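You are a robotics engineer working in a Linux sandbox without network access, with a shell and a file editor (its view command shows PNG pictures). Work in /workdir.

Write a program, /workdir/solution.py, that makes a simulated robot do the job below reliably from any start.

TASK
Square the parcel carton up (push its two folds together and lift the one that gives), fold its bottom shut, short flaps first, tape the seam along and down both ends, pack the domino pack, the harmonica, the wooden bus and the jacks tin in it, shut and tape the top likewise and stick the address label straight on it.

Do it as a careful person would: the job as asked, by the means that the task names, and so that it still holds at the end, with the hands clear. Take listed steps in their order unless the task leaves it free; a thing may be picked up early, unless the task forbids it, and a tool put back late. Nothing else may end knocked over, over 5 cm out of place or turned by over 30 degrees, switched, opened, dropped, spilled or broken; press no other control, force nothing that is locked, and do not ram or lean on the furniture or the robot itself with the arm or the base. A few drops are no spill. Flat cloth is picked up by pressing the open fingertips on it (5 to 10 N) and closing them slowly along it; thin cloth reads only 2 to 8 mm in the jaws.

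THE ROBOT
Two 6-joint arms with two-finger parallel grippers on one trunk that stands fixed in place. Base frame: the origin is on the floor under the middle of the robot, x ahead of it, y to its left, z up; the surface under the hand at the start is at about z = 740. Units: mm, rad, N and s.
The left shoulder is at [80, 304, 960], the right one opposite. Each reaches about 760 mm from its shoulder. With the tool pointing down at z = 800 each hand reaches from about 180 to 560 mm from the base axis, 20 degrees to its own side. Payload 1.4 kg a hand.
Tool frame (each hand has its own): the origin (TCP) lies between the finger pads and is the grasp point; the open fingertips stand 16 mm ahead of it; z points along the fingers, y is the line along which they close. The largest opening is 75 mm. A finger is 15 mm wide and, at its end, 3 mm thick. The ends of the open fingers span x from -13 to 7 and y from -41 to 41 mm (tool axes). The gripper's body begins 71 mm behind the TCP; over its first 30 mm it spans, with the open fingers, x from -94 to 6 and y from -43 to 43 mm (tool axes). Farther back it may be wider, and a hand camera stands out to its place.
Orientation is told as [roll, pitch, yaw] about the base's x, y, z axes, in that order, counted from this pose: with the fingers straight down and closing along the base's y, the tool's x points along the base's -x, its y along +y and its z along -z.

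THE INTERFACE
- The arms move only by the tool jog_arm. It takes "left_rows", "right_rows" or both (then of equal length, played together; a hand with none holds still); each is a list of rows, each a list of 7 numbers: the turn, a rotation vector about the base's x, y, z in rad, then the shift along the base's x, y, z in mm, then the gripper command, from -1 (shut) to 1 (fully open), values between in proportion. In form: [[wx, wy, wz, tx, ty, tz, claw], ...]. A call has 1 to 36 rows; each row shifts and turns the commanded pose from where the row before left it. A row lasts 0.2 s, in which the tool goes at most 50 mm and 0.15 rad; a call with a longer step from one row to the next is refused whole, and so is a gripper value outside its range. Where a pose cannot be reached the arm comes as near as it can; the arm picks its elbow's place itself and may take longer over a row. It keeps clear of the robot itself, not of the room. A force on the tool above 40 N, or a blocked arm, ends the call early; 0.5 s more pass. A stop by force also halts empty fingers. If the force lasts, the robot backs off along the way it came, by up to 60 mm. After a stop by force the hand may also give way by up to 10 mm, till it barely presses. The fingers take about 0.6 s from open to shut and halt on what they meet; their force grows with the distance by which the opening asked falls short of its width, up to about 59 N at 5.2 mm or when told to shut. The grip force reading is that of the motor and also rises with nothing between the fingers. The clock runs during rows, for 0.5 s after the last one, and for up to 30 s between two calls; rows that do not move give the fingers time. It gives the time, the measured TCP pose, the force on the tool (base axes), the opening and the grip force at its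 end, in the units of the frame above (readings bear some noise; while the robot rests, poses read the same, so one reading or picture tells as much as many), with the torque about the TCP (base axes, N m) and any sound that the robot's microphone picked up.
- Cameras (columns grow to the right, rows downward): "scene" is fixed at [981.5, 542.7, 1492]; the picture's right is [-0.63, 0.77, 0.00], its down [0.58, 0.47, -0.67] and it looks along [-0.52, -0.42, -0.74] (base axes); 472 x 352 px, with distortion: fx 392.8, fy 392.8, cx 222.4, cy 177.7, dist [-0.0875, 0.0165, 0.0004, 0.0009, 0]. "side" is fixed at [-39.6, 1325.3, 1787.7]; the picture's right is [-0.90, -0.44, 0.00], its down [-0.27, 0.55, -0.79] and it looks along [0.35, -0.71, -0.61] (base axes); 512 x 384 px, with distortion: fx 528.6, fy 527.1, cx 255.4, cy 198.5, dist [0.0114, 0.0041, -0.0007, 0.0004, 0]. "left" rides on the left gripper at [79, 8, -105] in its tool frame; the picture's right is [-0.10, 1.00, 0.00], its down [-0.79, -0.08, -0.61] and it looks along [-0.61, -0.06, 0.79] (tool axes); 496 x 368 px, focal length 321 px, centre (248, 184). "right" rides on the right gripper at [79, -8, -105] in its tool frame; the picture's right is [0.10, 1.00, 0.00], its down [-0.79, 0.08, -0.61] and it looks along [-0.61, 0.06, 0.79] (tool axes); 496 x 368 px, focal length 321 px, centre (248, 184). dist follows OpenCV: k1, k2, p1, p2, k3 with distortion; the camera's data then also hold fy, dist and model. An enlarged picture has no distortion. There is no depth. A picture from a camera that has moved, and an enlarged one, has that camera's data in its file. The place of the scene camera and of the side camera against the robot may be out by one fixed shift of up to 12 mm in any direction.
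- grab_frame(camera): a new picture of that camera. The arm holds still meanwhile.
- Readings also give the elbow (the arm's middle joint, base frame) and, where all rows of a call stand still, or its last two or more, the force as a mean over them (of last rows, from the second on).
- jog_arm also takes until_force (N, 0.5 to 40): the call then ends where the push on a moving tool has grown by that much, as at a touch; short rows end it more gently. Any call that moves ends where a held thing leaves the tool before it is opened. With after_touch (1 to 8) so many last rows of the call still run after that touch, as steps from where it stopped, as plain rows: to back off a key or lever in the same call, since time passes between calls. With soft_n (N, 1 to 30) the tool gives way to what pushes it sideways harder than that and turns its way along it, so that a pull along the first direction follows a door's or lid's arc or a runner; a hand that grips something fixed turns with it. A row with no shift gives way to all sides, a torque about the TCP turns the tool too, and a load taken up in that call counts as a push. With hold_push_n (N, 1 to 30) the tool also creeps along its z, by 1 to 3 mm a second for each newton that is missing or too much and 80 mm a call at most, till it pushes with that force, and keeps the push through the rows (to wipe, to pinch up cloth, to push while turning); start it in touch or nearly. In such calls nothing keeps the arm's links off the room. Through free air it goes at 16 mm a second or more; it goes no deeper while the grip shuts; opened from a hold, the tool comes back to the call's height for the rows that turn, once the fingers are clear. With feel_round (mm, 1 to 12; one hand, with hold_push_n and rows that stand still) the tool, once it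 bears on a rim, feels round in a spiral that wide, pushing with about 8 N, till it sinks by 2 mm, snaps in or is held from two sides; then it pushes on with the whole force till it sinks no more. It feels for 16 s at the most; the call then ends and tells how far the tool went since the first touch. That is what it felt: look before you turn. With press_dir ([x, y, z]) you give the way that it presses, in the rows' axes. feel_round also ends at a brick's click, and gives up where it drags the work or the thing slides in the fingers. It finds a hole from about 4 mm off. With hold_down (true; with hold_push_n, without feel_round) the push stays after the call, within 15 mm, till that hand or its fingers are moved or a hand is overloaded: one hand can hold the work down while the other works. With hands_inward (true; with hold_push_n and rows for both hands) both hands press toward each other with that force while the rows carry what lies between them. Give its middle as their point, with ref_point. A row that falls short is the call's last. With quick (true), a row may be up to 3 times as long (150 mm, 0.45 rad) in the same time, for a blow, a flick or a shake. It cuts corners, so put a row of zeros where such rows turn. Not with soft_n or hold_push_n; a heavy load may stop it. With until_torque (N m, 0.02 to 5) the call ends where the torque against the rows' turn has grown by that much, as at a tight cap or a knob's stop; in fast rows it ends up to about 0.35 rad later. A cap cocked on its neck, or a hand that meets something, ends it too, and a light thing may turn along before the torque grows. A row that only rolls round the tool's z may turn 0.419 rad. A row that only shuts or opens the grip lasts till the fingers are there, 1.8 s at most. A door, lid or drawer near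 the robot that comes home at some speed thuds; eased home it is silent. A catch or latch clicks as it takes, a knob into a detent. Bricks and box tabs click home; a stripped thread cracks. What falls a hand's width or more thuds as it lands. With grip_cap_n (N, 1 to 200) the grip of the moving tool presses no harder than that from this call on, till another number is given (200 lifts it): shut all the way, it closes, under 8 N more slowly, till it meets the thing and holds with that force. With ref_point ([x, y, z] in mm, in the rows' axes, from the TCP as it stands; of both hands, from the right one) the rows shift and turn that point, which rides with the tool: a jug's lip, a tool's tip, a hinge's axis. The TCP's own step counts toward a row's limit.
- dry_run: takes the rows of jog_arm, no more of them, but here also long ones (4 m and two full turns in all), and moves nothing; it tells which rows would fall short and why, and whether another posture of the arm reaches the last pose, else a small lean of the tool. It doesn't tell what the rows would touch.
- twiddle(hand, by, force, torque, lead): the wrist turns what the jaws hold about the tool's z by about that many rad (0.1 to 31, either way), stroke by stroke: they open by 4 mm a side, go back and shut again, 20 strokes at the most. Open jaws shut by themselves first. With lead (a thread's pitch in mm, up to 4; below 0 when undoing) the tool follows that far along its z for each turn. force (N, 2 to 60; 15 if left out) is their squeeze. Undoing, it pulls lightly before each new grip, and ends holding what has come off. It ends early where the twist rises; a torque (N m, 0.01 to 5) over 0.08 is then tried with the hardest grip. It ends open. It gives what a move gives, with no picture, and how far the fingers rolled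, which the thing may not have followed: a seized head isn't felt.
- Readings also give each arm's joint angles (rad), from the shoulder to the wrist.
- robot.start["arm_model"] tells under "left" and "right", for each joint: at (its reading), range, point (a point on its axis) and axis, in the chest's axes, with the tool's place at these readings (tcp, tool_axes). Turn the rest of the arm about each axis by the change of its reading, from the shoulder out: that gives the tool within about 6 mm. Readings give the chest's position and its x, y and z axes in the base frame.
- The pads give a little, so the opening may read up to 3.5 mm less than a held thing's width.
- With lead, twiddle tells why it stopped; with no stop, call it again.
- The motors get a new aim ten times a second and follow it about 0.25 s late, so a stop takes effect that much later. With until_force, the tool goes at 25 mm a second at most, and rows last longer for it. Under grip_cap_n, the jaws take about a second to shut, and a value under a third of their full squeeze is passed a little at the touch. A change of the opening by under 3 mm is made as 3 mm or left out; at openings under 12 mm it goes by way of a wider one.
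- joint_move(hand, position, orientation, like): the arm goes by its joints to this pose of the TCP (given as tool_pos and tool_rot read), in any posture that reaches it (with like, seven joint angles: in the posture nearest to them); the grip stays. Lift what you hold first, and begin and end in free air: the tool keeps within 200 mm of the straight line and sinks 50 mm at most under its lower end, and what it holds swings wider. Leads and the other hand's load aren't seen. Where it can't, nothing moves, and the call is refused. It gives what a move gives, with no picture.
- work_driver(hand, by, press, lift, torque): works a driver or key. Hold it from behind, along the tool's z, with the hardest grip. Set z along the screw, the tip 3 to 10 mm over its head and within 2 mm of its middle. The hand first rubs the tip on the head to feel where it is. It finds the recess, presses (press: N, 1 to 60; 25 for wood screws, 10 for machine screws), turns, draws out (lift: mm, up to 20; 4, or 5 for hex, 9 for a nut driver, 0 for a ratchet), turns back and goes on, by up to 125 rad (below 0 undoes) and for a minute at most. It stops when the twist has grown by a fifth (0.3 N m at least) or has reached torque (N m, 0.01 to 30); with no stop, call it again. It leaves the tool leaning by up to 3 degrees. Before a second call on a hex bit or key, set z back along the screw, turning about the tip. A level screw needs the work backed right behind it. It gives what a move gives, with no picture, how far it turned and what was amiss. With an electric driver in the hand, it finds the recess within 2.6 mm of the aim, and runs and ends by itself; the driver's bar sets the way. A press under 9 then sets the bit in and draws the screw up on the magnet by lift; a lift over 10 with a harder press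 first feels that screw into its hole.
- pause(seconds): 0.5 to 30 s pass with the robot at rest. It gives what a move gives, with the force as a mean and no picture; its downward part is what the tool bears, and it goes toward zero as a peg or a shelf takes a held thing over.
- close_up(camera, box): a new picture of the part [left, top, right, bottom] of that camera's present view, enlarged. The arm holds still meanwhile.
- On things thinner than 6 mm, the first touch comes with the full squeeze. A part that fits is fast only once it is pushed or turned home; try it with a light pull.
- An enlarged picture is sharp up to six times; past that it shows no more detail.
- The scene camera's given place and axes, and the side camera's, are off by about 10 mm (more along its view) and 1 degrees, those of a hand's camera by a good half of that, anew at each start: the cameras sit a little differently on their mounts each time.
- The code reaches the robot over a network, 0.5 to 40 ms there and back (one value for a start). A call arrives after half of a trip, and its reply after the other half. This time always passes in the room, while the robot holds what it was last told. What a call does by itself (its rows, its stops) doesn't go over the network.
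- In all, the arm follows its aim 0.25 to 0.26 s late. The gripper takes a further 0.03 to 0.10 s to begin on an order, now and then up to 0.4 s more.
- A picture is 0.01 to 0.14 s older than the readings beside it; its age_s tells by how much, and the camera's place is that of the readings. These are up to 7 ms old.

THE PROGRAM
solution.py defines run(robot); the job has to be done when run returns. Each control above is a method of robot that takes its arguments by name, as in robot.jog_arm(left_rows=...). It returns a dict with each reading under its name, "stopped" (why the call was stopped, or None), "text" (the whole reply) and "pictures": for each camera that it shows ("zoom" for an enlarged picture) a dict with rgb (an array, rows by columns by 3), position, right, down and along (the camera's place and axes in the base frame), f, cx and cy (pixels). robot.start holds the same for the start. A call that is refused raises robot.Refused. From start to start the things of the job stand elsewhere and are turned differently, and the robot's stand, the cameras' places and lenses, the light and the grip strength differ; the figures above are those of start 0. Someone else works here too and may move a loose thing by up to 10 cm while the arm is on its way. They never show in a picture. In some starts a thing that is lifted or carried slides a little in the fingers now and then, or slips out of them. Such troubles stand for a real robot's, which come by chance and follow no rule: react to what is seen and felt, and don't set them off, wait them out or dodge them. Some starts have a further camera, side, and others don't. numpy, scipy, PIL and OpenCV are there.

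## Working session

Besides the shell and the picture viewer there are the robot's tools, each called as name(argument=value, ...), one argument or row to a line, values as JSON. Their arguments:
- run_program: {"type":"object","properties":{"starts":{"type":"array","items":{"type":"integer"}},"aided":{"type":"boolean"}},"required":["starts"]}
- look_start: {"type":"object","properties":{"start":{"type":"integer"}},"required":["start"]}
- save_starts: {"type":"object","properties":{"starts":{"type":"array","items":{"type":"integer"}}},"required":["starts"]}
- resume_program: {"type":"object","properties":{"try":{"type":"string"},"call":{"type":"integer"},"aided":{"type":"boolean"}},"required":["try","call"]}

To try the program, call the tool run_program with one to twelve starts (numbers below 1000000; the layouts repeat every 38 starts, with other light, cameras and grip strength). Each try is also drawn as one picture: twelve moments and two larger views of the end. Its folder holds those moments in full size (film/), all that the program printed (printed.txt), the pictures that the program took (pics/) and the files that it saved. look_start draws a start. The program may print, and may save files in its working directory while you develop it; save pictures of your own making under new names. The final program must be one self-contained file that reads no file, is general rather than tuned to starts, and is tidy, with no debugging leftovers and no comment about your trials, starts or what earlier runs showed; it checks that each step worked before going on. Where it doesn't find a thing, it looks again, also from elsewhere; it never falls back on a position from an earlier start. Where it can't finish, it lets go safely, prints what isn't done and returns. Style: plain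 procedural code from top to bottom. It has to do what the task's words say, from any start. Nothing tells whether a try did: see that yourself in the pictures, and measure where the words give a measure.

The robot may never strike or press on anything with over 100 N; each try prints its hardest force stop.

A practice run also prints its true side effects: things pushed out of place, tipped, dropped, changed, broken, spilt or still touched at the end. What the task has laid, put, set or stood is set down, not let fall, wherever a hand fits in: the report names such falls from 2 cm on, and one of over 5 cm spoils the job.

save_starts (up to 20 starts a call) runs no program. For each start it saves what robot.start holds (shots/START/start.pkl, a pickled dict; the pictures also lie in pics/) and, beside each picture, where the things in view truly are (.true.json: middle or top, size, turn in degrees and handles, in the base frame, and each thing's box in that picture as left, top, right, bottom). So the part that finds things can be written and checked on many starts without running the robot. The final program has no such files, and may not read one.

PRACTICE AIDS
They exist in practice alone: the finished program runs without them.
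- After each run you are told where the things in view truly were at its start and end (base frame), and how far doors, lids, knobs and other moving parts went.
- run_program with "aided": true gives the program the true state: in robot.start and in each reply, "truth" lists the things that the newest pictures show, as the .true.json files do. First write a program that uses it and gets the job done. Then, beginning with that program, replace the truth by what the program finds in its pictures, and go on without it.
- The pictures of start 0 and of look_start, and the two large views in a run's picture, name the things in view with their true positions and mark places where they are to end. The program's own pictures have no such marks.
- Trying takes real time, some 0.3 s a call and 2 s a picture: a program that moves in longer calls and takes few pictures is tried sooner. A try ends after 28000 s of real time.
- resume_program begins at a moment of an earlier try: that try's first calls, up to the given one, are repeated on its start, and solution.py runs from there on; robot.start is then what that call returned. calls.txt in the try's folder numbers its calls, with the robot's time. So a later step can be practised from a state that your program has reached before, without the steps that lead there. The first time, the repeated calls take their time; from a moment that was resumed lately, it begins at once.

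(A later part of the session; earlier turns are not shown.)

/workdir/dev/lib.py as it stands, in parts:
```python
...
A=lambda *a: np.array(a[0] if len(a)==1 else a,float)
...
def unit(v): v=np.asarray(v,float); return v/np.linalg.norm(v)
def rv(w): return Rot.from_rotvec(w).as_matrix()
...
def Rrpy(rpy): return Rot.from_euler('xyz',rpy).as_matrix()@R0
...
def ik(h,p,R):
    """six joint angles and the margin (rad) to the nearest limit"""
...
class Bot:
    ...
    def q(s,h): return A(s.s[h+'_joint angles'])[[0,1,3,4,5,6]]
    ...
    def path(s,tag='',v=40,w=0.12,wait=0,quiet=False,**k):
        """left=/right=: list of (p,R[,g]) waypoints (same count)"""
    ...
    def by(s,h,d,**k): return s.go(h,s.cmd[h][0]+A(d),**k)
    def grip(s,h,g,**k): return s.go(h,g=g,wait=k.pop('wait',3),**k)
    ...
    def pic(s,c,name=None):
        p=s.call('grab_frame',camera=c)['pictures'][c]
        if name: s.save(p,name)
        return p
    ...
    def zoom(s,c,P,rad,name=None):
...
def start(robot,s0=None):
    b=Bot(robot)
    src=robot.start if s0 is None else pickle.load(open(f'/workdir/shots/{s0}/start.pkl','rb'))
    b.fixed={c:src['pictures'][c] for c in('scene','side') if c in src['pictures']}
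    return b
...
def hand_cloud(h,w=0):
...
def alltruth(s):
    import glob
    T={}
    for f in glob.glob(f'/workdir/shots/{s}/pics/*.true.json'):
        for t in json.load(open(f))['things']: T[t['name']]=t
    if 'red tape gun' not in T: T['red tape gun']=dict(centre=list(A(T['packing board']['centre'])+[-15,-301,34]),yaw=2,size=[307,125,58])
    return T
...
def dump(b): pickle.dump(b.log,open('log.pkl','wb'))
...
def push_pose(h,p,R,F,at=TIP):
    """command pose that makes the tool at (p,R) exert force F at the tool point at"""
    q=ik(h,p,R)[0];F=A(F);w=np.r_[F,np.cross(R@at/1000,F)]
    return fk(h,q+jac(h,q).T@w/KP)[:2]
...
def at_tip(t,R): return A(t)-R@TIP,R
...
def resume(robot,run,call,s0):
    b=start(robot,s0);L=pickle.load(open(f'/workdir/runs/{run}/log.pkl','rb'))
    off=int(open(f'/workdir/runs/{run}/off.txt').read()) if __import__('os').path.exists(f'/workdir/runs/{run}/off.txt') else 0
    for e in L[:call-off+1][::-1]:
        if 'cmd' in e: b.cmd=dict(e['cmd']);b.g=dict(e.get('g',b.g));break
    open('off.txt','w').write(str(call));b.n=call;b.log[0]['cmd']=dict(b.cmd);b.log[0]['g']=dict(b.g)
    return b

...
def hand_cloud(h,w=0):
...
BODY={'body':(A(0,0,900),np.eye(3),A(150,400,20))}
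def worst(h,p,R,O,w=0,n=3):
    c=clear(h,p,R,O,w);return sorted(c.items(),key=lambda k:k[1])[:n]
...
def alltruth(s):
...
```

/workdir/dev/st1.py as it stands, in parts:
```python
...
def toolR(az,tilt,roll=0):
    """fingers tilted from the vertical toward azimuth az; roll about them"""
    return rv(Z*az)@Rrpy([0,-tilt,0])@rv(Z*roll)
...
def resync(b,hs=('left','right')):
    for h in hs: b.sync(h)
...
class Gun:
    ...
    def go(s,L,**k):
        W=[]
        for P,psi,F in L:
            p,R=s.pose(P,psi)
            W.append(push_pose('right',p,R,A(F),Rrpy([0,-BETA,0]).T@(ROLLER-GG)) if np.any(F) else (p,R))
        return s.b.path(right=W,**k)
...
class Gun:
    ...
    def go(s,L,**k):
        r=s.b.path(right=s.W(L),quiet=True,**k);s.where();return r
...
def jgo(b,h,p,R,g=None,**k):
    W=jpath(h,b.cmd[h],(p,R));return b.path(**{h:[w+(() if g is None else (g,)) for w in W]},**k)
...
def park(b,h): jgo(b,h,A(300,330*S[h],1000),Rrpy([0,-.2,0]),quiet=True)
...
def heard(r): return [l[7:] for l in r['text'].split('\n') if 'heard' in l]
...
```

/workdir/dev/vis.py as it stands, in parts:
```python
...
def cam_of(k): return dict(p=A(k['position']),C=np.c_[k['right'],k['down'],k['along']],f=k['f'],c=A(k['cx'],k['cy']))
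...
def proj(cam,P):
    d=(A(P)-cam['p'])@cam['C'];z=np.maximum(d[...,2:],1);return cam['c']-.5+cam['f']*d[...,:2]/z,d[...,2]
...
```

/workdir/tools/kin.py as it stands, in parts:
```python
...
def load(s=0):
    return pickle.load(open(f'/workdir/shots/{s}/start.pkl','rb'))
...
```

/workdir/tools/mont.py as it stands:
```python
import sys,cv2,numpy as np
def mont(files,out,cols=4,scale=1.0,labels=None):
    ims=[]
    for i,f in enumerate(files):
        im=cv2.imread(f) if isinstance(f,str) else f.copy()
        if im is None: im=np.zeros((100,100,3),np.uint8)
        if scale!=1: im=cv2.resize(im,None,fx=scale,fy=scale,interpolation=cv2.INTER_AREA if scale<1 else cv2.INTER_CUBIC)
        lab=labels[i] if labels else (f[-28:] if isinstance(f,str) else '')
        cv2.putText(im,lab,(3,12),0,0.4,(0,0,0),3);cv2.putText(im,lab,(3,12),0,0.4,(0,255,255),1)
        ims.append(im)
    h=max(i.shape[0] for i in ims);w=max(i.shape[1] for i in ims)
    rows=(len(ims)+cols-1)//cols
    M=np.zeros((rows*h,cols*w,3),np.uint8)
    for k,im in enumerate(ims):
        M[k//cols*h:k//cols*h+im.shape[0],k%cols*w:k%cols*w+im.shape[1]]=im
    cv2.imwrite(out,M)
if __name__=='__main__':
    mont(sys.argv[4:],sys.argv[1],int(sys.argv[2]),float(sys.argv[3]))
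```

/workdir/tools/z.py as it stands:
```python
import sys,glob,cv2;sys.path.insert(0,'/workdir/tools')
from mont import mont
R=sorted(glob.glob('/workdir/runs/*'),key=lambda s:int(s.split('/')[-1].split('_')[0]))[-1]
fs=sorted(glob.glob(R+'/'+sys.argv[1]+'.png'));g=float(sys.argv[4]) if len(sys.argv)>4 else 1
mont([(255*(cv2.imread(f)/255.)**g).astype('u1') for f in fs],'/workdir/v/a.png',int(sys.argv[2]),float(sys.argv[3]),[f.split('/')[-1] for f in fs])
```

View /workdir/v/a.png

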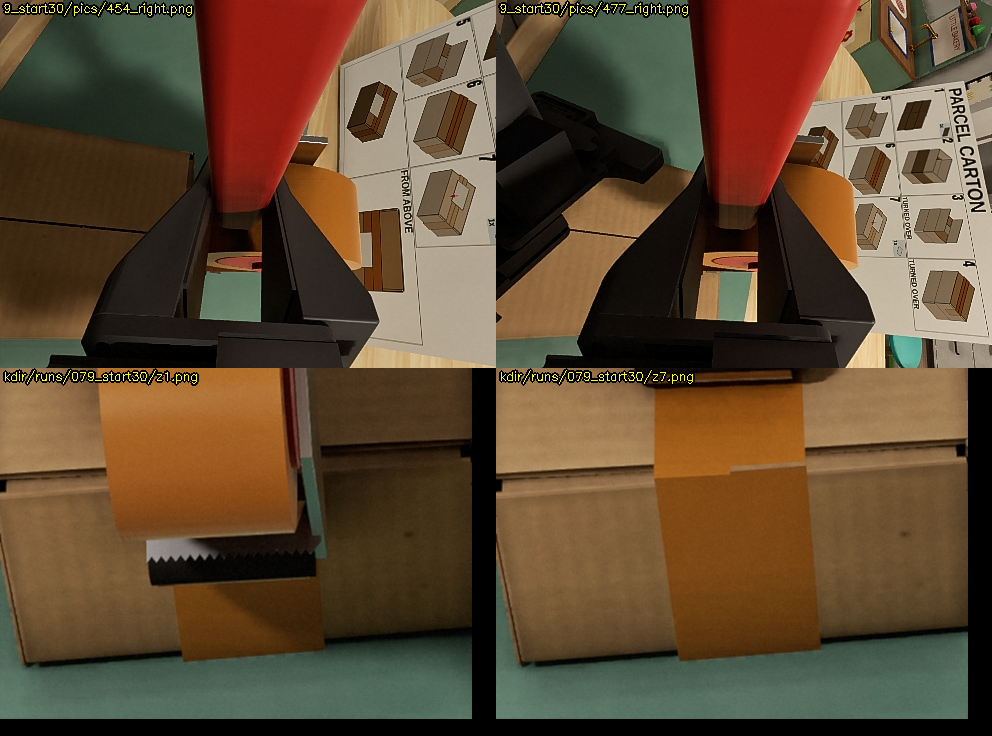

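```bash
cd /workdir; cat > solution.py <<'E'
import sys;sys.path.insert(0,'/workdir/dev')
from st1 import *
def lab(b,tag):
    b.truth={}
    for c in('scene','left'): b.pic(c)
    print(tag,b.truth.get('address label'))
def run(robot):
    b=resume(robot,'078_start30',409,30);resync(b)
    park(b,'right')
    b.zoom('side',A(740,30,850),190,'leaf')
    L=A(523,340,824);de=-.75
    R=rv(Z*de)@Rrpy([0,-(np.pi/2-.25),0])@rv(Z*np.pi/2)
    for s in(1,-1):
        Rs=rv(Z*de)@Rrpy([0,-(np.pi/2-.25),0])@rv(Z*s*np.pi/2);print(s,Rs[:,0]*10,ik('left',L+[-45,30,0],Rs))
    R=max([rv(Z*de)@Rrpy([0,-(np.pi/2-.25),0])@rv(Z*s*np.pi/2) for s in(1,-1)],key=lambda R:R[0,0])
    t=L+[-34,14,0];d=unit(R[:,2]*[1,1,0])
    jgo(b,'left',*at_tip(t-d*60+Z*70,R),-.3,quiet=True);b.go('left',*at_tip(t-d*45,R),quiet=True);resync(b);b.go('left',*at_tip(t-d*45,R),wait=1);b.pic('left','z0')
    b.go('left',*at_tip(t,R),v=10,wait=1);b.zoom('scene',L,90,'z1')
    b.grip('left',-1,wait=5);b.pic('left','z2');lab(b,'pinched');print('CALL',b.n)
    for i,dd in enumerate(([-8,0,12],[-20,0,25],[-30,0,40],[-30,0,40])):
        b.by('left',dd,v=6,wait=1);lab(b,i);b.zoom('scene',L+[-30,0,40],120,'z%d'%(3+i))
    b.pic('left','z7')
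    dump(b)
E
python dev/mock.py; cat /tmp/mock.txt | grep -v '^\[' | cut -c1-200 | head -8
```

```text
1 [ 6.8  7.3 -0. ] (array([-0.5,  0.7,  2.4, -0.9,  0.4, -2.2]), np.float64(-0.1521664593451142))
-1 [-6.8 -7.3 -0. ] (array([-0.6,  0.8,  2. , -0.5,  0.4,  0.8]), np.float64(0.3165793443482804))
   UNREACH left [441.3 400.6 886.6] [-0.61, 0.28, 2.35, 0.05, 0.44, -2.31] -0.25
   UNREACH left [433.8 405.5 898. ] [-0.68, 0.34, 2.42, -0.12, 0.29, -2.63] -0.57
   UNREACH left [444.7 395.2 828. ] [-0.63, 0.65, 2.45, -0.6, 0.31, -2.48] -0.42
   UNREACH left [444.7 395.2 828. ] [-0.63, 0.65, 2.45, -0.6, 0.31, -2.48] -0.42
    ! 
   UNREACH left [477.7 364.6 828. ] [-0.49, 0.71, 2.45, -0.93, 0.42, -2.19] -0.13  MARGIN left -0.57 [433.8 405.5 898. ]
  MARGIN left -0.57 [444.7 395.2 828. ]
  MARGIN left -0.42 [444.7 395.2 828. ]
  MARGIN left -0.42 [477.7 364.6 828. ]
  MARGIN left -0.13 [477.7 364.6 828. ]
  MARGIN left -0.15 [469.7 364.6 840. ]
  MARGIN left -0.21 [449.7 364.6 865. ]
  MARGIN left -0.33 [419.7 364.6 905. ]
  MARGIN left -0.51 [389.7 364.6 945. ]
mock ok
```

```bash
cd /workdir; python - <<'E'
s=open('solution.py').read()
a=s.index("    R=rv(Z*de)@Rrpy([0,-(np.pi/2-.25),0])@rv(Z*np.pi/2)");c=s.index("    t=L+[-34")
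s=s[:a]+"    R=rv(Z*de)@Rrpy([0,-(np.pi/2-.25),0])@rv(Z*-np.pi/2)\n"+s[c:]
s=s.replace("de=-.75","de=-.6")
open('solution.py','w').write(s)
E
python dev/mock.py
```

```text
mock ok
```

resume_program(
  try="078_start30",
  call=409,
  aided=true,
)

```text
start 30: the program ran to its end; ended at 567 s after 29 calls; force stops 0; side effects: parcel label is still touched; picture: runs/082_start30/film.png
truly, at the start (base frame, mm): parcel carton middle [455.0, 105.0, 751.0], turned -90.0 degrees; domino pack middle [321.0, 433.0, 763.0], turned -67.0 degrees; parcel carton inside top [415.0, 105.0, 827.0], turned -90.0 degrees; harmonica middle [335.0, 315.0, 759.0], turned -93.0 degrees; wooden bus middle [419.0, -409.0, 764.0], turned 57.0 degrees; jacks tin middle [406.0, 328.0, 763.0], turned -79.0 degrees; address label middle [523.0, 340.0, 824.0], turned -90.0 degrees; parcel carton back bottom flap middle [371.0, -45.0, 760.0], turned to 0.0 degrees (shut 90.0, open 0.0); parcel carton right bottom flap middle [375.0, -80.0, 753.0], turned to -0.0 degrees (shut 90.0, open 0.0); parcel carton front bottom flap middle [371.0, 105.0, 751.0], turned to 0.0 degrees (shut 90.0, open 0.0); parcel carton back wall middle [455.0, -45.0, 760.0], turned to 178.0 degrees (shut 90.0, open 0.0); parcel carton left bottom flap middle [375.0, 140.0, 757.0], turned to 0.0 degrees (shut 90.0, open 0.0); parcel carton right wall middle [455.0, -80.0, 753.0], turned to 2.0 degrees (shut 90.0, open 0.0); packing board middle [455.0, 30.0, 744.0], turned -90.0 degrees; parcel carton left wall middle [455.0, 140.0, 757.0], turned to 2.0 degrees (shut 90.0, open 0.0); parcel carton back top flap middle [539.0, -45.0, 760.0], turned to 0.0 degrees (shut 90.0, open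 0.0)
truly, at the end (base frame, mm): parcel carton middle [382.0, -18.0, 796.0], turned 12.0 degrees; address label middle [434.0, 341.0, 920.0], turned -92.0 degrees; label feeder middle [556.0, 340.0, 786.0], turned -90.0 degrees; parcel carton back top flap middle [409.0, -131.0, 842.0], turned to 90.4 degrees (shut 90.0, open 0.0); parcel carton left top flap middle [327.0, -108.0, 838.0], turned to 90.8 degrees (shut 90.0, open 0.0); parcel carton back wall middle [417.0, -168.0, 796.0], turned to 91.3 degrees (shut 90.0, open 0.0); red tape gun middle [447.0, -275.0, 778.0], turned 3.0 degrees; parcel carton left wall middle [290.0, -116.0, 796.0], turned to 88.7 degrees (shut 90.0, open 0.0); teal painting shirt middle [431.0, 629.0, 772.0], its own corners (two of the hem, then the upper outer ends) [[346.0, 615.0, 742.0], [423.0, 633.0, 741.0], [479.0, 531.0, 741.0], [374.0, 703.0, 741.0]], the middle of its top edge [521.0, 602.0, 742.0], 20% lying open; parcel carton front top flap middle [390.0, -56.0, 842.0], turned to 90.3 degrees (shut 90.0, open 0.0); parcel carton right top flap middle [471.0, -78.0, 837.0], turned to 92.3 degrees (shut 90.0, open 0.0); packing board middle [455.0, 30.0, 744.0], turned -90.0 degrees; parcel carton right wall middle [509.0, -70.0, 796.0], turned to 88.7 degrees (shut 90.0, open 0.0)
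truly, parts that move: parcel carton back bottom flap turns from 90 (shut) to 0 (open) degrees: 0 at the start, 0 to 0 on the way, 0 at the end; parcel carton right bottom flap turns from 90 (shut) to 0 (open) degrees: -0 at the start, -0 to -0 on the way, -0 at the end; parcel carton front bottom flap turns from 90 (shut) to 0 (open) degrees: 0 at the start, 0 to 0 on the way, 0 at the end; parcel carton back wall turns from 90 (shut) to 0 (open) degrees: 178 at the start, 91.3 to 178 on the way, 91.3 at the end; parcel carton left bottom flap turns from 90 (shut) to 0 (open) degrees: 0 at the start, 0 to 0 on the way, 0 at the end; parcel carton right wall turns from 90 (shut) to 0 (open) degrees: 2 at the start, 2 to 88.7 on the way, 88.7 at the end; parcel carton left wall turns from 90 (shut) to 0 (open) degrees: 2 at the start, 2 to 88.7 on the way, 88.7 at the end; parcel carton back top flap turns from 90 (shut) to 0 (open) degrees: 0 at the start, 0 to 90.4 on the way, 90.4 at the end
[414] t=554.1      l [439.7 388.7 828.6] err [0.6 0.5 0.6] [ 0.  -0.2 -0.1] F [0.  2.  1.4] w 25.9 0.0
[416] t=555.8      l [475.5 363.2 828.4] err [-0.7  0.4  0.4] [-0.1  0.1 -0.1] F [-1.5 -1.1  1.6] w 25.9 0.0
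[418] t=558.8      l [476.7 363.3 833.1] err [0.5 0.5 5.1] [-0.5 -1.2 -0.1] F [-1.1  1.5  4.1] w 1.1 17.1
pinched {'name': 'address label', 'centre': [523.0, 340.0, 829.0], 'size': [76.0, 100.0, 0.0], 'yaw': -90.0, 'tilt': 0, 'foot_top_z': [824.0, 835.0]}
CALL 421
[422] t=560.1      l [469.9 363.9 838.9] err [ 1.7  1.1 -1.1] [-0.1  0.1  0.7] F [ 1.1  0.3 -1. ] w 0.4 13.8
0 {'name': 'address label', 'centre': [517.0, 337.0, 832.0], 'size': [76.0, 100.0, 0.0], 'yaw': -92.0, 'tilt': 10, 'foot_top_z': [824.0, 840.0]}
[426] t=562.1      l [450.2 364.  863.4] err [ 2.   1.2 -1.6] [-0.1  0.2  0.8] F [ 1.8  1.4 -1.6] w 0.4 13.6
1 {'name': 'address label', 'centre': [495.0, 340.0, 844.0], 'size': [76.0, 100.0, 0.0], 'yaw': -92.0, 'tilt': 21, 'foot_top_z': [824.0, 864.0]}
[430] t=564.6      l [420.6 365.  904.6] err [ 2.4  2.2 -0.4] [-0.   0.2  0.7] F [ 0.9  0.1 -0.9] w 0.4 13.3
2 {'name': 'address label', 'centre': [465.0, 342.0, 883.0], 'size': [76.0, 100.0, 0.0], 'yaw': -92.0, 'tilt': 24, 'foot_top_z': [860.0, 906.0]}
[434] t=567.2      l [390.9 363.6 942.9] err [ 2.7  0.8 -2.1] [0.1 0.3 0.7] F [ 1.8  0.6 -0.5] w 0.4 13.2
3 {'name': 'address label', 'centre': [434.0, 341.0, 920.0], 'size': [76.0, 100.0, 0.0], 'yaw': -92.0, 'tilt': 24, 'foot_top_z': [897.0, 944.0]}
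```

```bash
cd /workdir; python - <<'E'
import glob,cv2,sys
sys.path.insert(0,'/workdir/tools');from mont import mont
R='/workdir/runs/082_start30/'
mont([R+n+'.png' for n in('leaf','z0','z1','z4','z6','z7')],'/workdir/v/a.png',3,.65)
E
```

```text
(no output)
```

View /workdir/v/a.png

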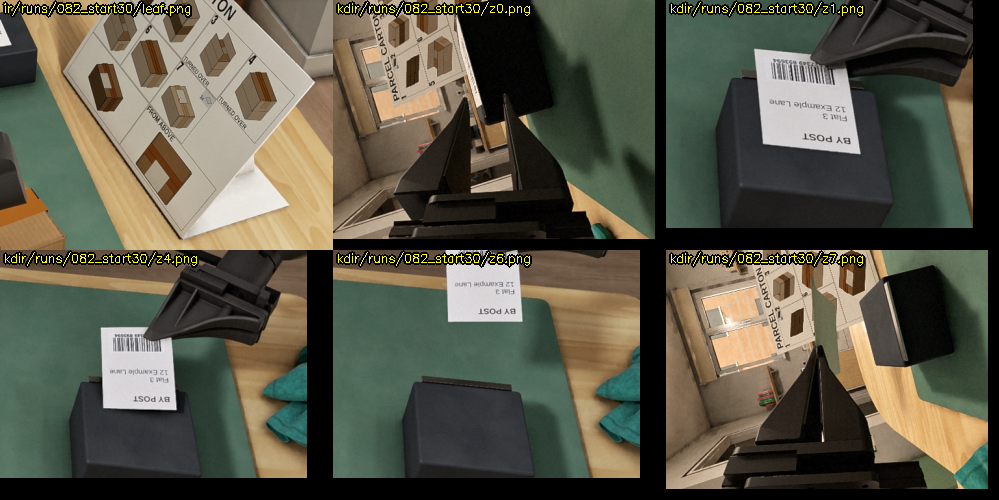

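```bash
cd /workdir; cat > solution.py <<'E'
import sys;sys.path.insert(0,'/workdir/dev')
from st1 import *
def lab(b,tag,pic=None):
    b.truth={}
    for c in('scene','left'): b.pic(c)
    t=b.truth.get('address label');print(tag,t and (t['centre'],t['yaw'],t['tilt'],t['foot_top_z']),heard(b.s))
    if pic: b.zoom('scene',A(385,-60,850),85,pic)
def run(robot):
    b=resume(robot,'082_start30',438,30);resync(b)
    c=A(399.5,-93,843.8);az=np.radians(12);Q=rv(Z*az);de=-.6
    L=c+Q@A(0,30,0)
    H=lambda p:Q@rv(Z*de)@Rrpy([0,-(np.pi/2-p),0])@rv(Z*-np.pi/2)
    t=L+Q@A(-34,14,0)
    jgo(b,'left',*at_tip(t+Z*70,H(.15)),quiet=True);resync(b);b.go('left',*at_tip(t+Z*45,H(.15)),wait=1);lab(b,'over','z0')
    b.go('left',*at_tip(t+Z*22,H(.15)),v=5,wait=1);lab(b,'22','z1')
    b.go('left',*at_tip(t+Z*10,H(.22)),v=5,wait=1);lab(b,'10','z2');print('CALL',b.n)
    RR=toolR(.9,.6);P=L+Q@A(30,-12,0)
    jgo(b,'right',*at_tip(P+Z*60,RR),-1,quiet=True);resync(b,['right']);b.go('right',*at_tip(P,RR),v=10,quiet=True)
    b.go('right',*push_pose('right',*at_tip(P,RR),[0,0,-5]),v=5,wait=2);lab(b,'pressed','z3')
    b.grip('left',-.7,wait=3,quiet=True);lab(b,'open')
    d=unit(H(0)[:,2]);b.by('left',-d*25,v=4);lab(b,'out25','z4');b.by('left',-d*30+Z*10,v=5);lab(b,'out55','z5')
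    dump(b)
E
python dev/mock.py
```

```text
  MARGIN left -0.0 [342.5 -51.  868.2]
  MARGIN left -0.0 [342.7 -51.1 857.3]
  GAP 40 [342.7 -51.1 857.3] [408.  -84.3 847. ]
  GAP 40 [342.7 -51.1 857.3] [408.  -84.3 847. ]
  GAP 40 [319.5 -41.6 857.3] [408.  -84.3 847. ]
mock ok
```

```bash
cd /workdir/dev; python - <<'E'
from st1 import *
Q=rv(Z*np.radians(12))
for de in(-.45,-.6,-.75,-.9,-1.05):
    H=lambda p,Q=Q:Q@rv(Z*de)@Rrpy([0,-(np.pi/2-p),0])@rv(Z*-np.pi/2)
    o=[]
    for c in((400,-95),(430,-41),(400,-41)):
        t=A(*c,855)+Q@A(-34,44,0);q,m=ik('left',*at_tip(t,H(.2)));o.append((round(m,2),q[3:].round(1).tolist(),worst('left',*at_tip(t,H(.2)),BODY)[0][1]))
    pk=[]
    for s in range(38):
        L=A(alltruth(s)['address label']['centre']);t=L+[-34,14,0];d=unit(H(.25,np.eye(3))[:,2]*[1,1,0])
        pk.append(min(ik('left',*at_tip(t+x,H(.25,np.eye(3))))[1] for x in(0*Z,-d*35,A(-30,0,40))))
    print(de,o,'pick',np.sort(pk)[:5].round(2).tolist(),np.argsort(pk)[:5])
E
```

```text
-0.45 [(np.float64(0.21), [-1.3, 2.4, 1.8], -25), (np.float64(0.03), [-1.5, 2.2, 1.7], -6), (np.float64(-0.0), [-1.5, 2.3, 1.8], -31)] pick [-0.22, -0.16, -0.13, -0.08, -0.08] [35 29 18  2 36]
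-0.6 [(np.float64(0.08), [-1.5, 2.2, 1.7], -16), (np.float64(-0.05), [-1.6, 2.0, 1.7], 2), (np.float64(-0.12), [-1.7, 2.1, 1.7], -22)] pick [0.08, 0.12, 0.12, 0.13, 0.14] [35 23 29 19 18]
-0.75 [(np.float64(0.01), [-1.5, 2.0, 1.7], -4), (np.float64(-0.08), [-1.6, 1.8, 1.6], 15), (np.float64(-0.17), [-1.7, 1.8, 1.6], -11)] pick [0.22, 0.22, 0.22, 0.22, 0.22] [ 1 14 31 21 12]
-0.9 [(np.float64(-0.01), [-1.5, 1.7, 1.6], 12), (np.float64(-0.07), [-1.6, 1.5, 1.6], 31), (np.float64(-0.17), [-1.7, 1.6, 1.6], 4)] pick [0.22, 0.22, 0.22, 0.22, 0.22] [10 20 32 12 15]
-1.05 [(np.float64(0.01), [-1.5, 1.5, 1.6], 30), (np.float64(-0.01), [-1.5, 1.3, 1.5], 51), (np.float64(-0.12), [-1.7, 1.3, 1.5], 23)] pick [-0.45, -0.38, -0.35, -0.34, -0.19] [ 7 32 15  0 10]
```

```bash
cd /workdir/dev; python - <<'E'
from st1 import *
Q=rv(Z*np.radians(12))
for de,p in((-.5,.5),(-.65,.4),(-.65,.5),(-.65,.6),(-.8,.5),(-.8,.6),(-.95,.6)):
    H=lambda Q:Q@rv(Y*p)@rv(Z*de)@Rrpy([0,-np.pi/2,0])@rv(Z*-np.pi/2)
    o=[]
    for c in((400,-95),(430,-41),(400,-41)):
        t=A(*c,847)+Q@A(-34,44,0);q,m=ik('left',*at_tip(t,H(Q)));O={'c':(A(*c,796),Q,A(113,78,47.5))}
        o.append((round(float(m),2),worst('left',*at_tip(t,H(Q)),BODY)[0][1],worst('left',*at_tip(t,H(Q)),O,10)[0][1]))
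    pk=[]
    for s in range(38):
        T=alltruth(s);L=A(T['address label']['centre']);t=L+[-34,14,0];R=H(np.eye(3));d=unit(R[:,2]*[1,1,0])
        pk.append(min(ik('left',*at_tip(t+x,R))[1] for x in(0*Z,-d*35,A(-30,0,40))))
    O={'f':(L+[33,0,-38],np.eye(3),A(59,60,37))}
    print(de,p,o,'pick',np.sort(pk)[:3].round(2).tolist(),worst('left',*at_tip(t,R),O,26),round((at_tip(t,R)[0]+hand_cloud('left',26)@R.T)[:,2].min()))
E
```

```text
-0.5 0.5 [(-0.11, 6, -5), (0.01, 19, -5), (-0.04, 0, -5)] pick [0.25, 0.29, 0.31] [('f', 11)] 799
-0.65 0.4 [(0.07, -6, -6), (0.11, 12, -6), (0.04, -13, -6)] pick [0.28, 0.28, 0.28] [('f', 10)] 787
-0.65 0.5 [(-0.02, 2, -6), (0.07, 20, -6), (0.04, -5, -6)] pick [0.36, 0.36, 0.36] [('f', 11)] 790
-0.65 0.6 [(-0.1, 15, -5), (0.0, 31, -5), (-0.03, 8, -5)] pick [0.42, 0.43, 0.43] [('f', 10)] 793
-0.8 0.5 [(0.04, 10, -7), (0.11, 29, -7), (0.05, 2, -7)] pick [0.31, 0.31, 0.31] [('f', 11)] 781
-0.8 0.6 [(-0.04, 16, -7), (0.05, 35, -7), (0.02, 9, -7)] pick [0.37, 0.37, 0.37] [('f', 10)] 783
-0.95 0.6 [(-0.0, 27, -9), (0.07, 48, -9), (0.04, 20, -9)] pick [-0.32, -0.02, -0.01] [('f', 7)] 772
```

```bash
cd /workdir/dev; python - <<'E'
from st1 import *
LS=[A(alltruth(s)['address label']['centre']) for s in(14,35,29,18,2,23,33,7,32,0,19)]
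out=[]
for de in np.arange(-1.1,.1,.1):
 for p in np.arange(0,.75,.1):
  for ro in(-.2,0,.15,.3):
   for sg in(1,-1):
    H=lambda Q:Q@rv(Y*p)@rv(X*ro)@rv(Z*de)@Rrpy([0,-np.pi/2,0])@rv(Z*sg*np.pi/2)
    o=[];bd=[]
    for c in((400,-95),(430,-41),(400,-41)):
      for az in(9,14):
        Q=rv(Z*np.radians(az));t=A(*c,852)+Q@A(-34+12,44,0);o.append(ik('left',*at_tip(t,H(Q)))[1]);bd.append(worst('left',*at_tip(t,H(Q)),BODY)[0][1]) if az==14 else 0
    R=H(np.eye(3));d=unit(R[:,2]*[1,1,0])
    pk=min(ik('left',*at_tip(L+[-34,14,0]+x,R))[1] for L in LS for x in(0*Z,-d*35,A(-30,0,40)))
    out.append((round(float(min(min(o),pk)),2),round(de,1),round(p,1),ro,sg,round(float(min(o)),2),round(float(pk),2),min(bd)))
for ro in(-.2,0,.15,.3):
    for o in sorted([o for o in out if o[3]==ro])[-3:]: print([float(x) for x in o])
E
```

```text
[0.07, -0.2, 0.7, -0.2, 1.0, 0.71, 0.07, 62.0]
[0.11, -0.4, 0.7, -0.2, 1.0, 0.76, 0.11, 49.0]
[0.12, -0.3, 0.7, -0.2, 1.0, 0.75, 0.12, 56.0]
[0.05, -0.3, 0.7, 0.0, 1.0, 0.8, 0.05, 60.0]
[0.06, -0.3, 0.6, 0.0, 1.0, 0.7, 0.06, 39.0]
[0.08, -0.2, 0.7, 0.0, 1.0, 0.75, 0.08, 62.0]
[0.18, -0.6, 0.3, 0.15, -1.0, 0.18, 0.28, -4.0]
[0.19, -0.9, 0.4, 0.15, -1.0, 0.19, 0.23, 24.0]
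[0.2, -0.8, 0.4, 0.15, -1.0, 0.2, 0.34, 17.0]
[0.33, -0.7, 0.3, 0.3, -1.0, 0.33, 0.39, 22.0]
[0.36, -0.9, 0.3, 0.3, -1.0, 0.37, 0.36, 36.0]
[0.36, -0.8, 0.3, 0.3, -1.0, 0.36, 0.39, 28.0]
```

```bash
cd /workdir; cat > solution.py <<'E'
import sys;sys.path.insert(0,'/workdir/dev')
from st1 import *
def lab(b,tag,pic=None):
    b.truth={}
    for c in('scene','left'): b.pic(c)
    t=b.truth.get('address label');print(b.n,tag,t and (t['centre'],t['yaw'],t['tilt'],t['foot_top_z']),heard(b.s),b.s['left_grip_width'])
    if pic: b.zoom('scene',A(385,-60,850),85,pic)
def run(robot):
    b=resume(robot,'078_start30',409,30);resync(b)
    park(b,'right')
    L=A(523,340,824)
    R=rv(Y*.33)@rv(X*.22)@rv(Z*-.8)@Rrpy([0,-np.pi/2,0])@rv(Z*-np.pi/2)
    t=L+[-35,14,1];d=unit(R[:,2]*[1,1,0])
    jgo(b,'left',*at_tip(t-d*50+Z*70,R),-.2,quiet=True);b.go('left',*at_tip(t-d*35,R),quiet=True);resync(b)
    b.go('left',*at_tip(t,R),v=10,wait=1,quiet=True)
    b.grip('left',-1,wait=5,quiet=True)
    b.path(left=[at_tip(t+x,R) for x in(A(-8,0,12),A(-28,0,40),A(-50,0,90))],v=8,quiet=True);lab(b,'peeled')
    c=A(399.5,-93,843.8);az=np.radians(12);Q=rv(Z*az);R=Q@R
    L=c+Q@A(8,30,0);t=L+Q@A(-35,14,0);back=lambda z:Q@A(85-np.sqrt(85**2-z*z),0,z)
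    jgo(b,'left',*at_tip(t+back(50)+Z*35,R),quiet=True);resync(b);b.go('left',*at_tip(t+back(50)+Z*10,R),wait=1,quiet=True);lab(b,'over','z0')
    b.path(left=[at_tip(t+back(z),R) for z in(50,40,30)],v=4,wait=1,quiet=True);lab(b,'30','z1')
    b.path(left=[at_tip(t+back(z),R) for z in(20,12)],v=4,wait=1);lab(b,'12','z2')
    RR=toolR(.7,.6);P=L+Q@A(32,-15,0)
    jgo(b,'right',*at_tip(P+Z*60,RR),-1,quiet=True);resync(b,['right']);b.go('right',*at_tip(P,RR),v=10,quiet=True)
    b.go('right',*push_pose('right',*at_tip(P,RR),[0,0,-5]),v=5,wait=2);lab(b,'pressed','z3')
    b.grip('left',-.7,wait=3,quiet=True);lab(b,'open')
    d=unit(R[:,2]*[1,1,0]);b.by('left',-d*20,v=4);lab(b,'out20','z4');b.by('left',-d*25+Z*15,v=5);lab(b,'out45','z5')
    dump(b)
E
python dev/mock.py
```

```text
  GAP 36 [352.9 -46.5 861.8] [416.2 -83.7 846.4]
  GAP 36 [352.9 -46.5 861.8] [416.2 -83.7 846.4]
  GAP 36 [337.  -34.4 861.8] [416.2 -83.7 846.4]
mock ok
```

resume_program(
  try="078_start30",
  call=409,
  aided=true,
)

```text
start 30: the program ran to its end; ended at 582 s after 38 calls; force stops 0; side effects: parcel label is still touched; picture: runs/083_start30/film.png
truly, at the start (base frame, mm): parcel carton middle [455.0, 105.0, 751.0], turned -90.0 degrees; domino pack middle [321.0, 433.0, 763.0], turned -67.0 degrees; parcel carton inside top [415.0, 105.0, 827.0], turned -90.0 degrees; harmonica middle [335.0, 315.0, 759.0], turned -93.0 degrees; wooden bus middle [419.0, -409.0, 764.0], turned 57.0 degrees; jacks tin middle [406.0, 328.0, 763.0], turned -79.0 degrees; address label middle [523.0, 340.0, 824.0], turned -90.0 degrees; parcel carton back bottom flap middle [371.0, -45.0, 760.0], turned to 0.0 degrees (shut 90.0, open 0.0); parcel carton right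 bottom flap middle [375.0, -80.0, 753.0], turned to -0.0 degrees (shut 90.0, open 0.0); parcel carton front bottom flap middle [371.0, 105.0, 751.0], turned to 0.0 degrees (shut 90.0, open 0.0); parcel carton back wall middle [455.0, -45.0, 760.0], turned to 178.0 degrees (shut 90.0, open 0.0); parcel carton left bottom flap middle [375.0, 140.0, 757.0], turned to 0.0 degrees (shut 90.0, open 0.0); parcel carton right wall middle [455.0, -80.0, 753.0], turned to 2.0 degrees (shut 90.0, open 0.0); packing board middle [455.0, 30.0, 744.0], turned -90.0 degrees; parcel carton left wall middle [455.0, 140.0, 757.0], turned to 2.0 degrees (shut 90.0, open 0.0); parcel carton back top flap middle [539.0, -45.0, 760.0], turned to 0.0 degrees (shut 90.0, open 0.0)
truly, at the end (base frame, mm): parcel carton middle [382.0, -18.0, 796.0], turned 12.0 degrees; domino pack middle [400.0, -72.0, 770.0], turned -171.0 degrees; address label middle [407.0, -53.0, 846.0], turned -82.0 degrees; parcel carton front top flap middle [390.0, -56.0, 842.0], turned to 90.3 degrees (shut 90.0, open 0.0); parcel carton right top flap middle [471.0, -79.0, 837.0], turned to 92.3 degrees (shut 90.0, open 0.0); parcel carton back top flap middle [409.0, -131.0, 842.0], turned to 90.3 degrees (shut 90.0, open 0.0); parcel carton left top flap middle [327.0, -108.0, 838.0], turned to 90.4 degrees (shut 90.0, open 0.0); parcel carton right wall middle [509.0, -70.0, 796.0], turned to 88.7 degrees (shut 90.0, open 0.0); parcel carton back wall middle [417.0, -168.0, 796.0], turned to 91.3 degrees (shut 90.0, open 0.0); parcel carton left wall middle [290.0, -116.0, 796.0], turned to 88.7 degrees (shut 90.0, open 0.0); parcel carton left bottom flap middle [327.0, -108.0, 754.0], turned to 89.7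 degrees (shut 90.0, open 0.0); packing board middle [455.0, 30.0, 744.0], turned -90.0 degrees; red tape gun middle [447.0, -275.0, 778.0], turned 3.0 degrees; parcel leaflet middle [795.0, 107.0, 873.0], turned -83.0 degrees; label feeder middle [556.0, 340.0, 786.0], turned -90.0 degrees
truly, parts that move: parcel carton back bottom flap turns from 90 (shut) to 0 (open) degrees: 0 at the start, 0 to 0 on the way, 0 at the end; parcel carton right bottom flap turns from 90 (shut) to 0 (open) degrees: -0 at the start, -0 to -0 on the way, -0 at the end; parcel carton front bottom flap turns from 90 (shut) to 0 (open) degrees: 0 at the start, 0 to 0 on the way, 0 at the end; parcel carton back wall turns from 90 (shut) to 0 (open) degrees: 178 at the start, 91.3 to 178 on the way, 91.3 at the end; parcel carton left bottom flap turns from 90 (shut) to 0 (open) degrees: 0 at the start, 0 to 89.7 on the way, 89.7 at the end; parcel carton right wall turns from 90 (shut) to 0 (open) degrees: 2 at the start, 2 to 88.7 on the way, 88.7 at the end; parcel carton left wall turns from 90 (shut) to 0 (open) degrees: 2 at the start, 2 to 88.7 on the way, 88.7 at the end; parcel carton back top flap turns from 90 (shut) to 0 (open) degrees: 0 at the start, 0 to 90.4 on the way, 90.3 at the end
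417 peeled ([466.0, 341.0, 890.0], -94.0, 31, [860.0, 920.0]) [] 0.4
421 over ([417.0, -50.0, 883.0], -82.0, 29, [854.0, 913.0]) [] 0.4
425 30 ([412.0, -51.0, 863.0], -82.0, 21, [843.0, 883.0]) [] 0.4
[427] t=570.6      l [353.6 -46.  865.4] err [0.7 0.5 3.6] [-0.5 -0.2 -0. ] F [0.1 0.3 2.1] w 0.4 53.7
429 12 ([408.0, -55.0, 855.0], -82.0, 15, [843.0, 866.0]) [] 0.4
[433] t=576.8      r [425.4 -77.  853. ] err [9.2 6.7 6.6] [ 1.5 -2.4  0.3] F [-0.7 -0.2  6.9] w 0.0 41.6
435 pressed ([408.0, -55.0, 855.0], -82.0, 15, [843.0, 866.0]) [] 0.4
439 open ([407.0, -54.0, 851.0], -82.0, 14, [843.0, 859.0]) [] 11.1
[440] t=579.8      l [337.3 -33.8 863. ] err [0.3 0.6 1.2] [-0.3 -0.2  0.2] F [ 1.8  0.  -2.2] w 11.1 0.0
442 out20 ([407.0, -53.0, 848.0], -82.0, 9, [843.0, 852.0]) [] 11.1
[444] t=581.6      l [318.3 -19.2 879.6] err [1.3 0.2 2.8] [-0.6 -0.4  0.2] F [ 0.1 -0.4 -2.1] w 11.1 0.0
446 out45 ([407.0, -53.0, 846.0], -82.0, 7, [843.0, 850.0]) [] 11.1
```

```bash
cd /workdir; python tools/z.py 'z?' 3 .7
```

```text
(no output)
```

View /workdir/v/a.png

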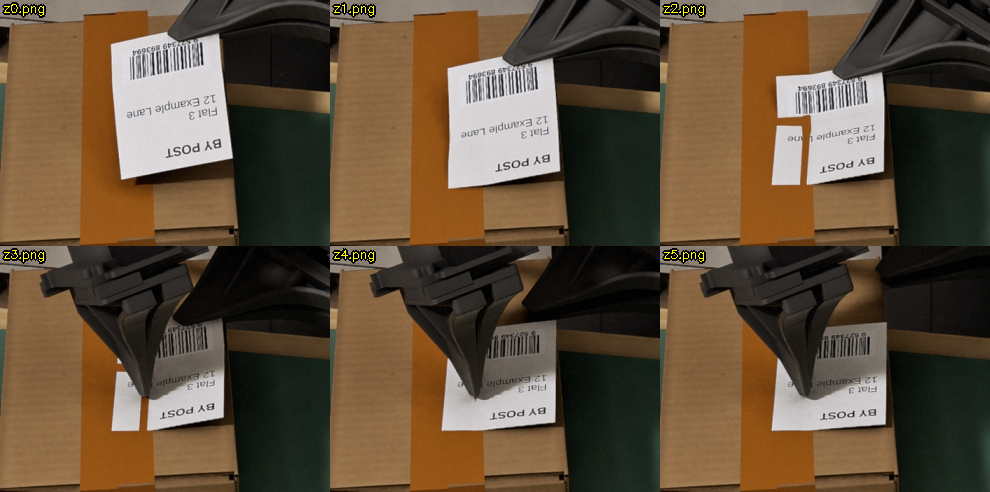

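```bash
cd /workdir
cd dev; cat > study_col.py <<'E'
from vis import *
import glob,sys
sys.path.insert(0,'/workdir/tools');from plot import grid
ST={}
for s in range(40):
    P=pickle.load(open(f'/workdir/shots/{s}/start.pkl','rb'))
    for h in('left','right'):
        T={t['name']:t for t in json.load(open(glob.glob(f'/workdir/shots/{s}/pics/*{h}.true.json')[0]))['things']};im=cv2.blur(P['pictures'][h]['rgb'].astype('f4'),(3,3))+4
        a=np.log(im[...,0]/im[...,1]);b=np.log(im[...,2]/im[...,1]);L=im.max(2)
        def add(n,m):
            if m.sum()>60: ST.setdefault(n,[]).append([np.median(a[m]),np.median(b[m]),np.median(L[m]),*np.percentile(a[m],[3,97]),*np.percentile(b[m],[3,97]),np.percentile(L[m],3),s])
        def box(n,f=.3):
            m=np.zeros(a.shape,bool)
            if n in T and 'box' in T[n]:
                l,t,r,d=T[n]['box'];w,hh=(r-l)*f,(d-t)*f
                if d<160 or r<120 or l>400: m[int(t+hh):int(d-hh),int(l+w):int(r-w)]=1
            return m
        g=(a<-.05)&(L>25);g[150:]=0;add('green',cv2.erode(g.astype('u1'),np.ones((5,5)))>0)
        for n in('parcel carton back bottom flap','parcel carton left bottom flap'): add('carton',box(n))
        for n in('domino pack','harmonica','wooden bus','jacks tin'): add(n,box(n,.2 if n!='harmonica' else .35))
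        m=np.zeros(a.shape,bool);m[250:290,90:130]=1;m[250:290,370:400]=1;add('finger',m)
        w=(a>.05)&(L>170)&(b<-.1)&(a<.22);add('wood',w)
for n,v in ST.items():
    v=A(v);print('%-12s'%n,len(v),*['%s %.2f %.2f %.2f |'%(k,*np.percentile(v[:,i],[0,50,100])) for i,k in((0,'a'),(1,'b'),(2,'L'),(3,'a3'),(4,'a97'))])
E
python study_col.py; cd ..; python tools/mont.py v/a.png 5 0.4 $(for s in 0 2 3 5 6 8 9 13 16 22 23 24 29 33 36; do ls shots/$s/pics/*left.png; done)
```

```text
green        80 a -0.42 -0.25 -0.13 | b -0.23 -0.15 0.50 | L 81.89 119.44 188.56 | a3 -1.36 -0.42 -0.21 | a97 -0.28 -0.18 -0.07 |
carton       68 a 0.16 0.25 0.35 | b -0.51 -0.42 -0.36 | L 97.28 153.33 207.22 | a3 -0.21 0.23 0.34 | a97 0.17 0.28 0.72 |
domino pack  28 a -0.82 -0.29 -0.04 | b -0.02 0.32 0.63 | L 125.89 176.06 223.94 | a3 -1.38 -0.89 -0.44 | a97 -0.31 0.02 0.21 |
harmonica    50 a -0.12 0.04 0.22 | b -0.40 -0.07 0.06 | L 36.33 135.06 234.89 | a3 -0.35 -0.01 0.19 | a97 -0.03 0.10 0.53 |
finger       80 a -0.05 0.13 0.28 | b -0.50 -0.23 -0.02 | L 13.11 28.00 53.56 | a3 -0.18 0.05 0.22 | a97 0.04 0.23 0.40 |
wood         80 a 0.07 0.13 0.20 | b -0.41 -0.29 -0.15 | L 175.00 193.61 257.89 | a3 0.05 0.06 0.14 | a97 0.11 0.21 0.22 |
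wooden bus   7 a -0.19 0.08 0.24 | b -1.11 -0.70 -0.12 | L 44.72 82.33 169.61 | a3 -0.42 -0.37 0.09 | a97 -0.05 0.28 0.35 |
jacks tin    30 a 0.05 1.44 1.79 | b -0.31 -0.15 0.02 | L 85.94 175.22 258.00 | a3 -0.30 0.37 1.00 | a97 1.32 1.86 2.24 |
```

View /workdir/v/a.png

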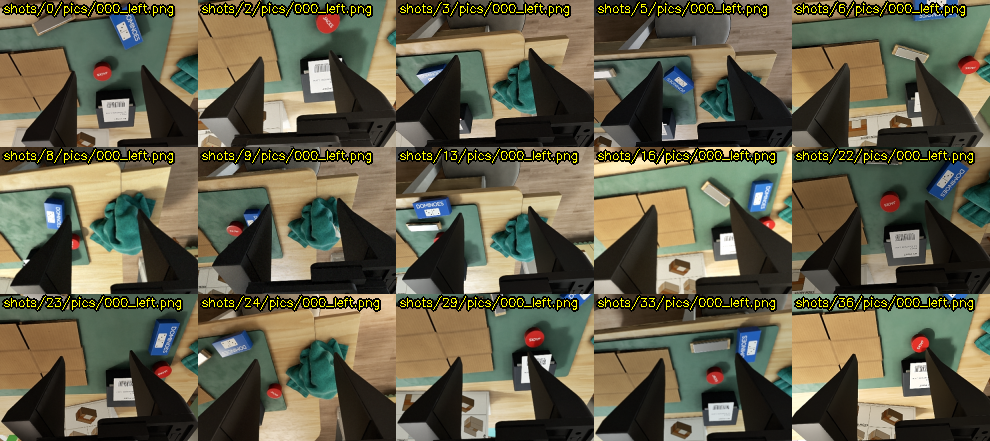

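```bash
cd /workdir/dev; python - <<'E'
from vis import *
import sys;sys.path.insert(0,'/workdir/tools');from mont import mont
ims=[]
for s in(30,4):
    W=pickle.load(open(f'/workdir/runs/081_start{s}/views.pkl','rb'))
    for H in('left','right'):
        V=[w for w in W if w[0]==H][:9];m=np.median([w[1]['rgb'] for w in V],0).astype('u1');cam=cam_of(V[0][1]);p,R=V[0][3]
        for sg in(-1,1):
            P=A([[x,sg*y,z] for x,y,z in((6,37.5,16),(6,40.5,16),(-5,37.5,16),(6,37.5,0),(6,43.5,0),(-19,37.5,0))])
            uv=proj(cam,p+P@R.T)[0];c=uv[0].round().astype(int)+[0,12]
            im=cv2.resize((255*(m[c[1]-30:c[1]+30,c[0]-30:c[0]+30,::-1]/255)**.7).astype('u1'),None,fx=4,fy=4,interpolation=cv2.INTER_CUBIC)
            for u in uv: cv2.circle(im,tuple(((u-c+30.5)*4).astype(int).tolist()),2,(255,0,255),-1)
            ims.append(im)
mont(ims,'/workdir/v/a.png',4,1)
E
```

```text
(no output)
```

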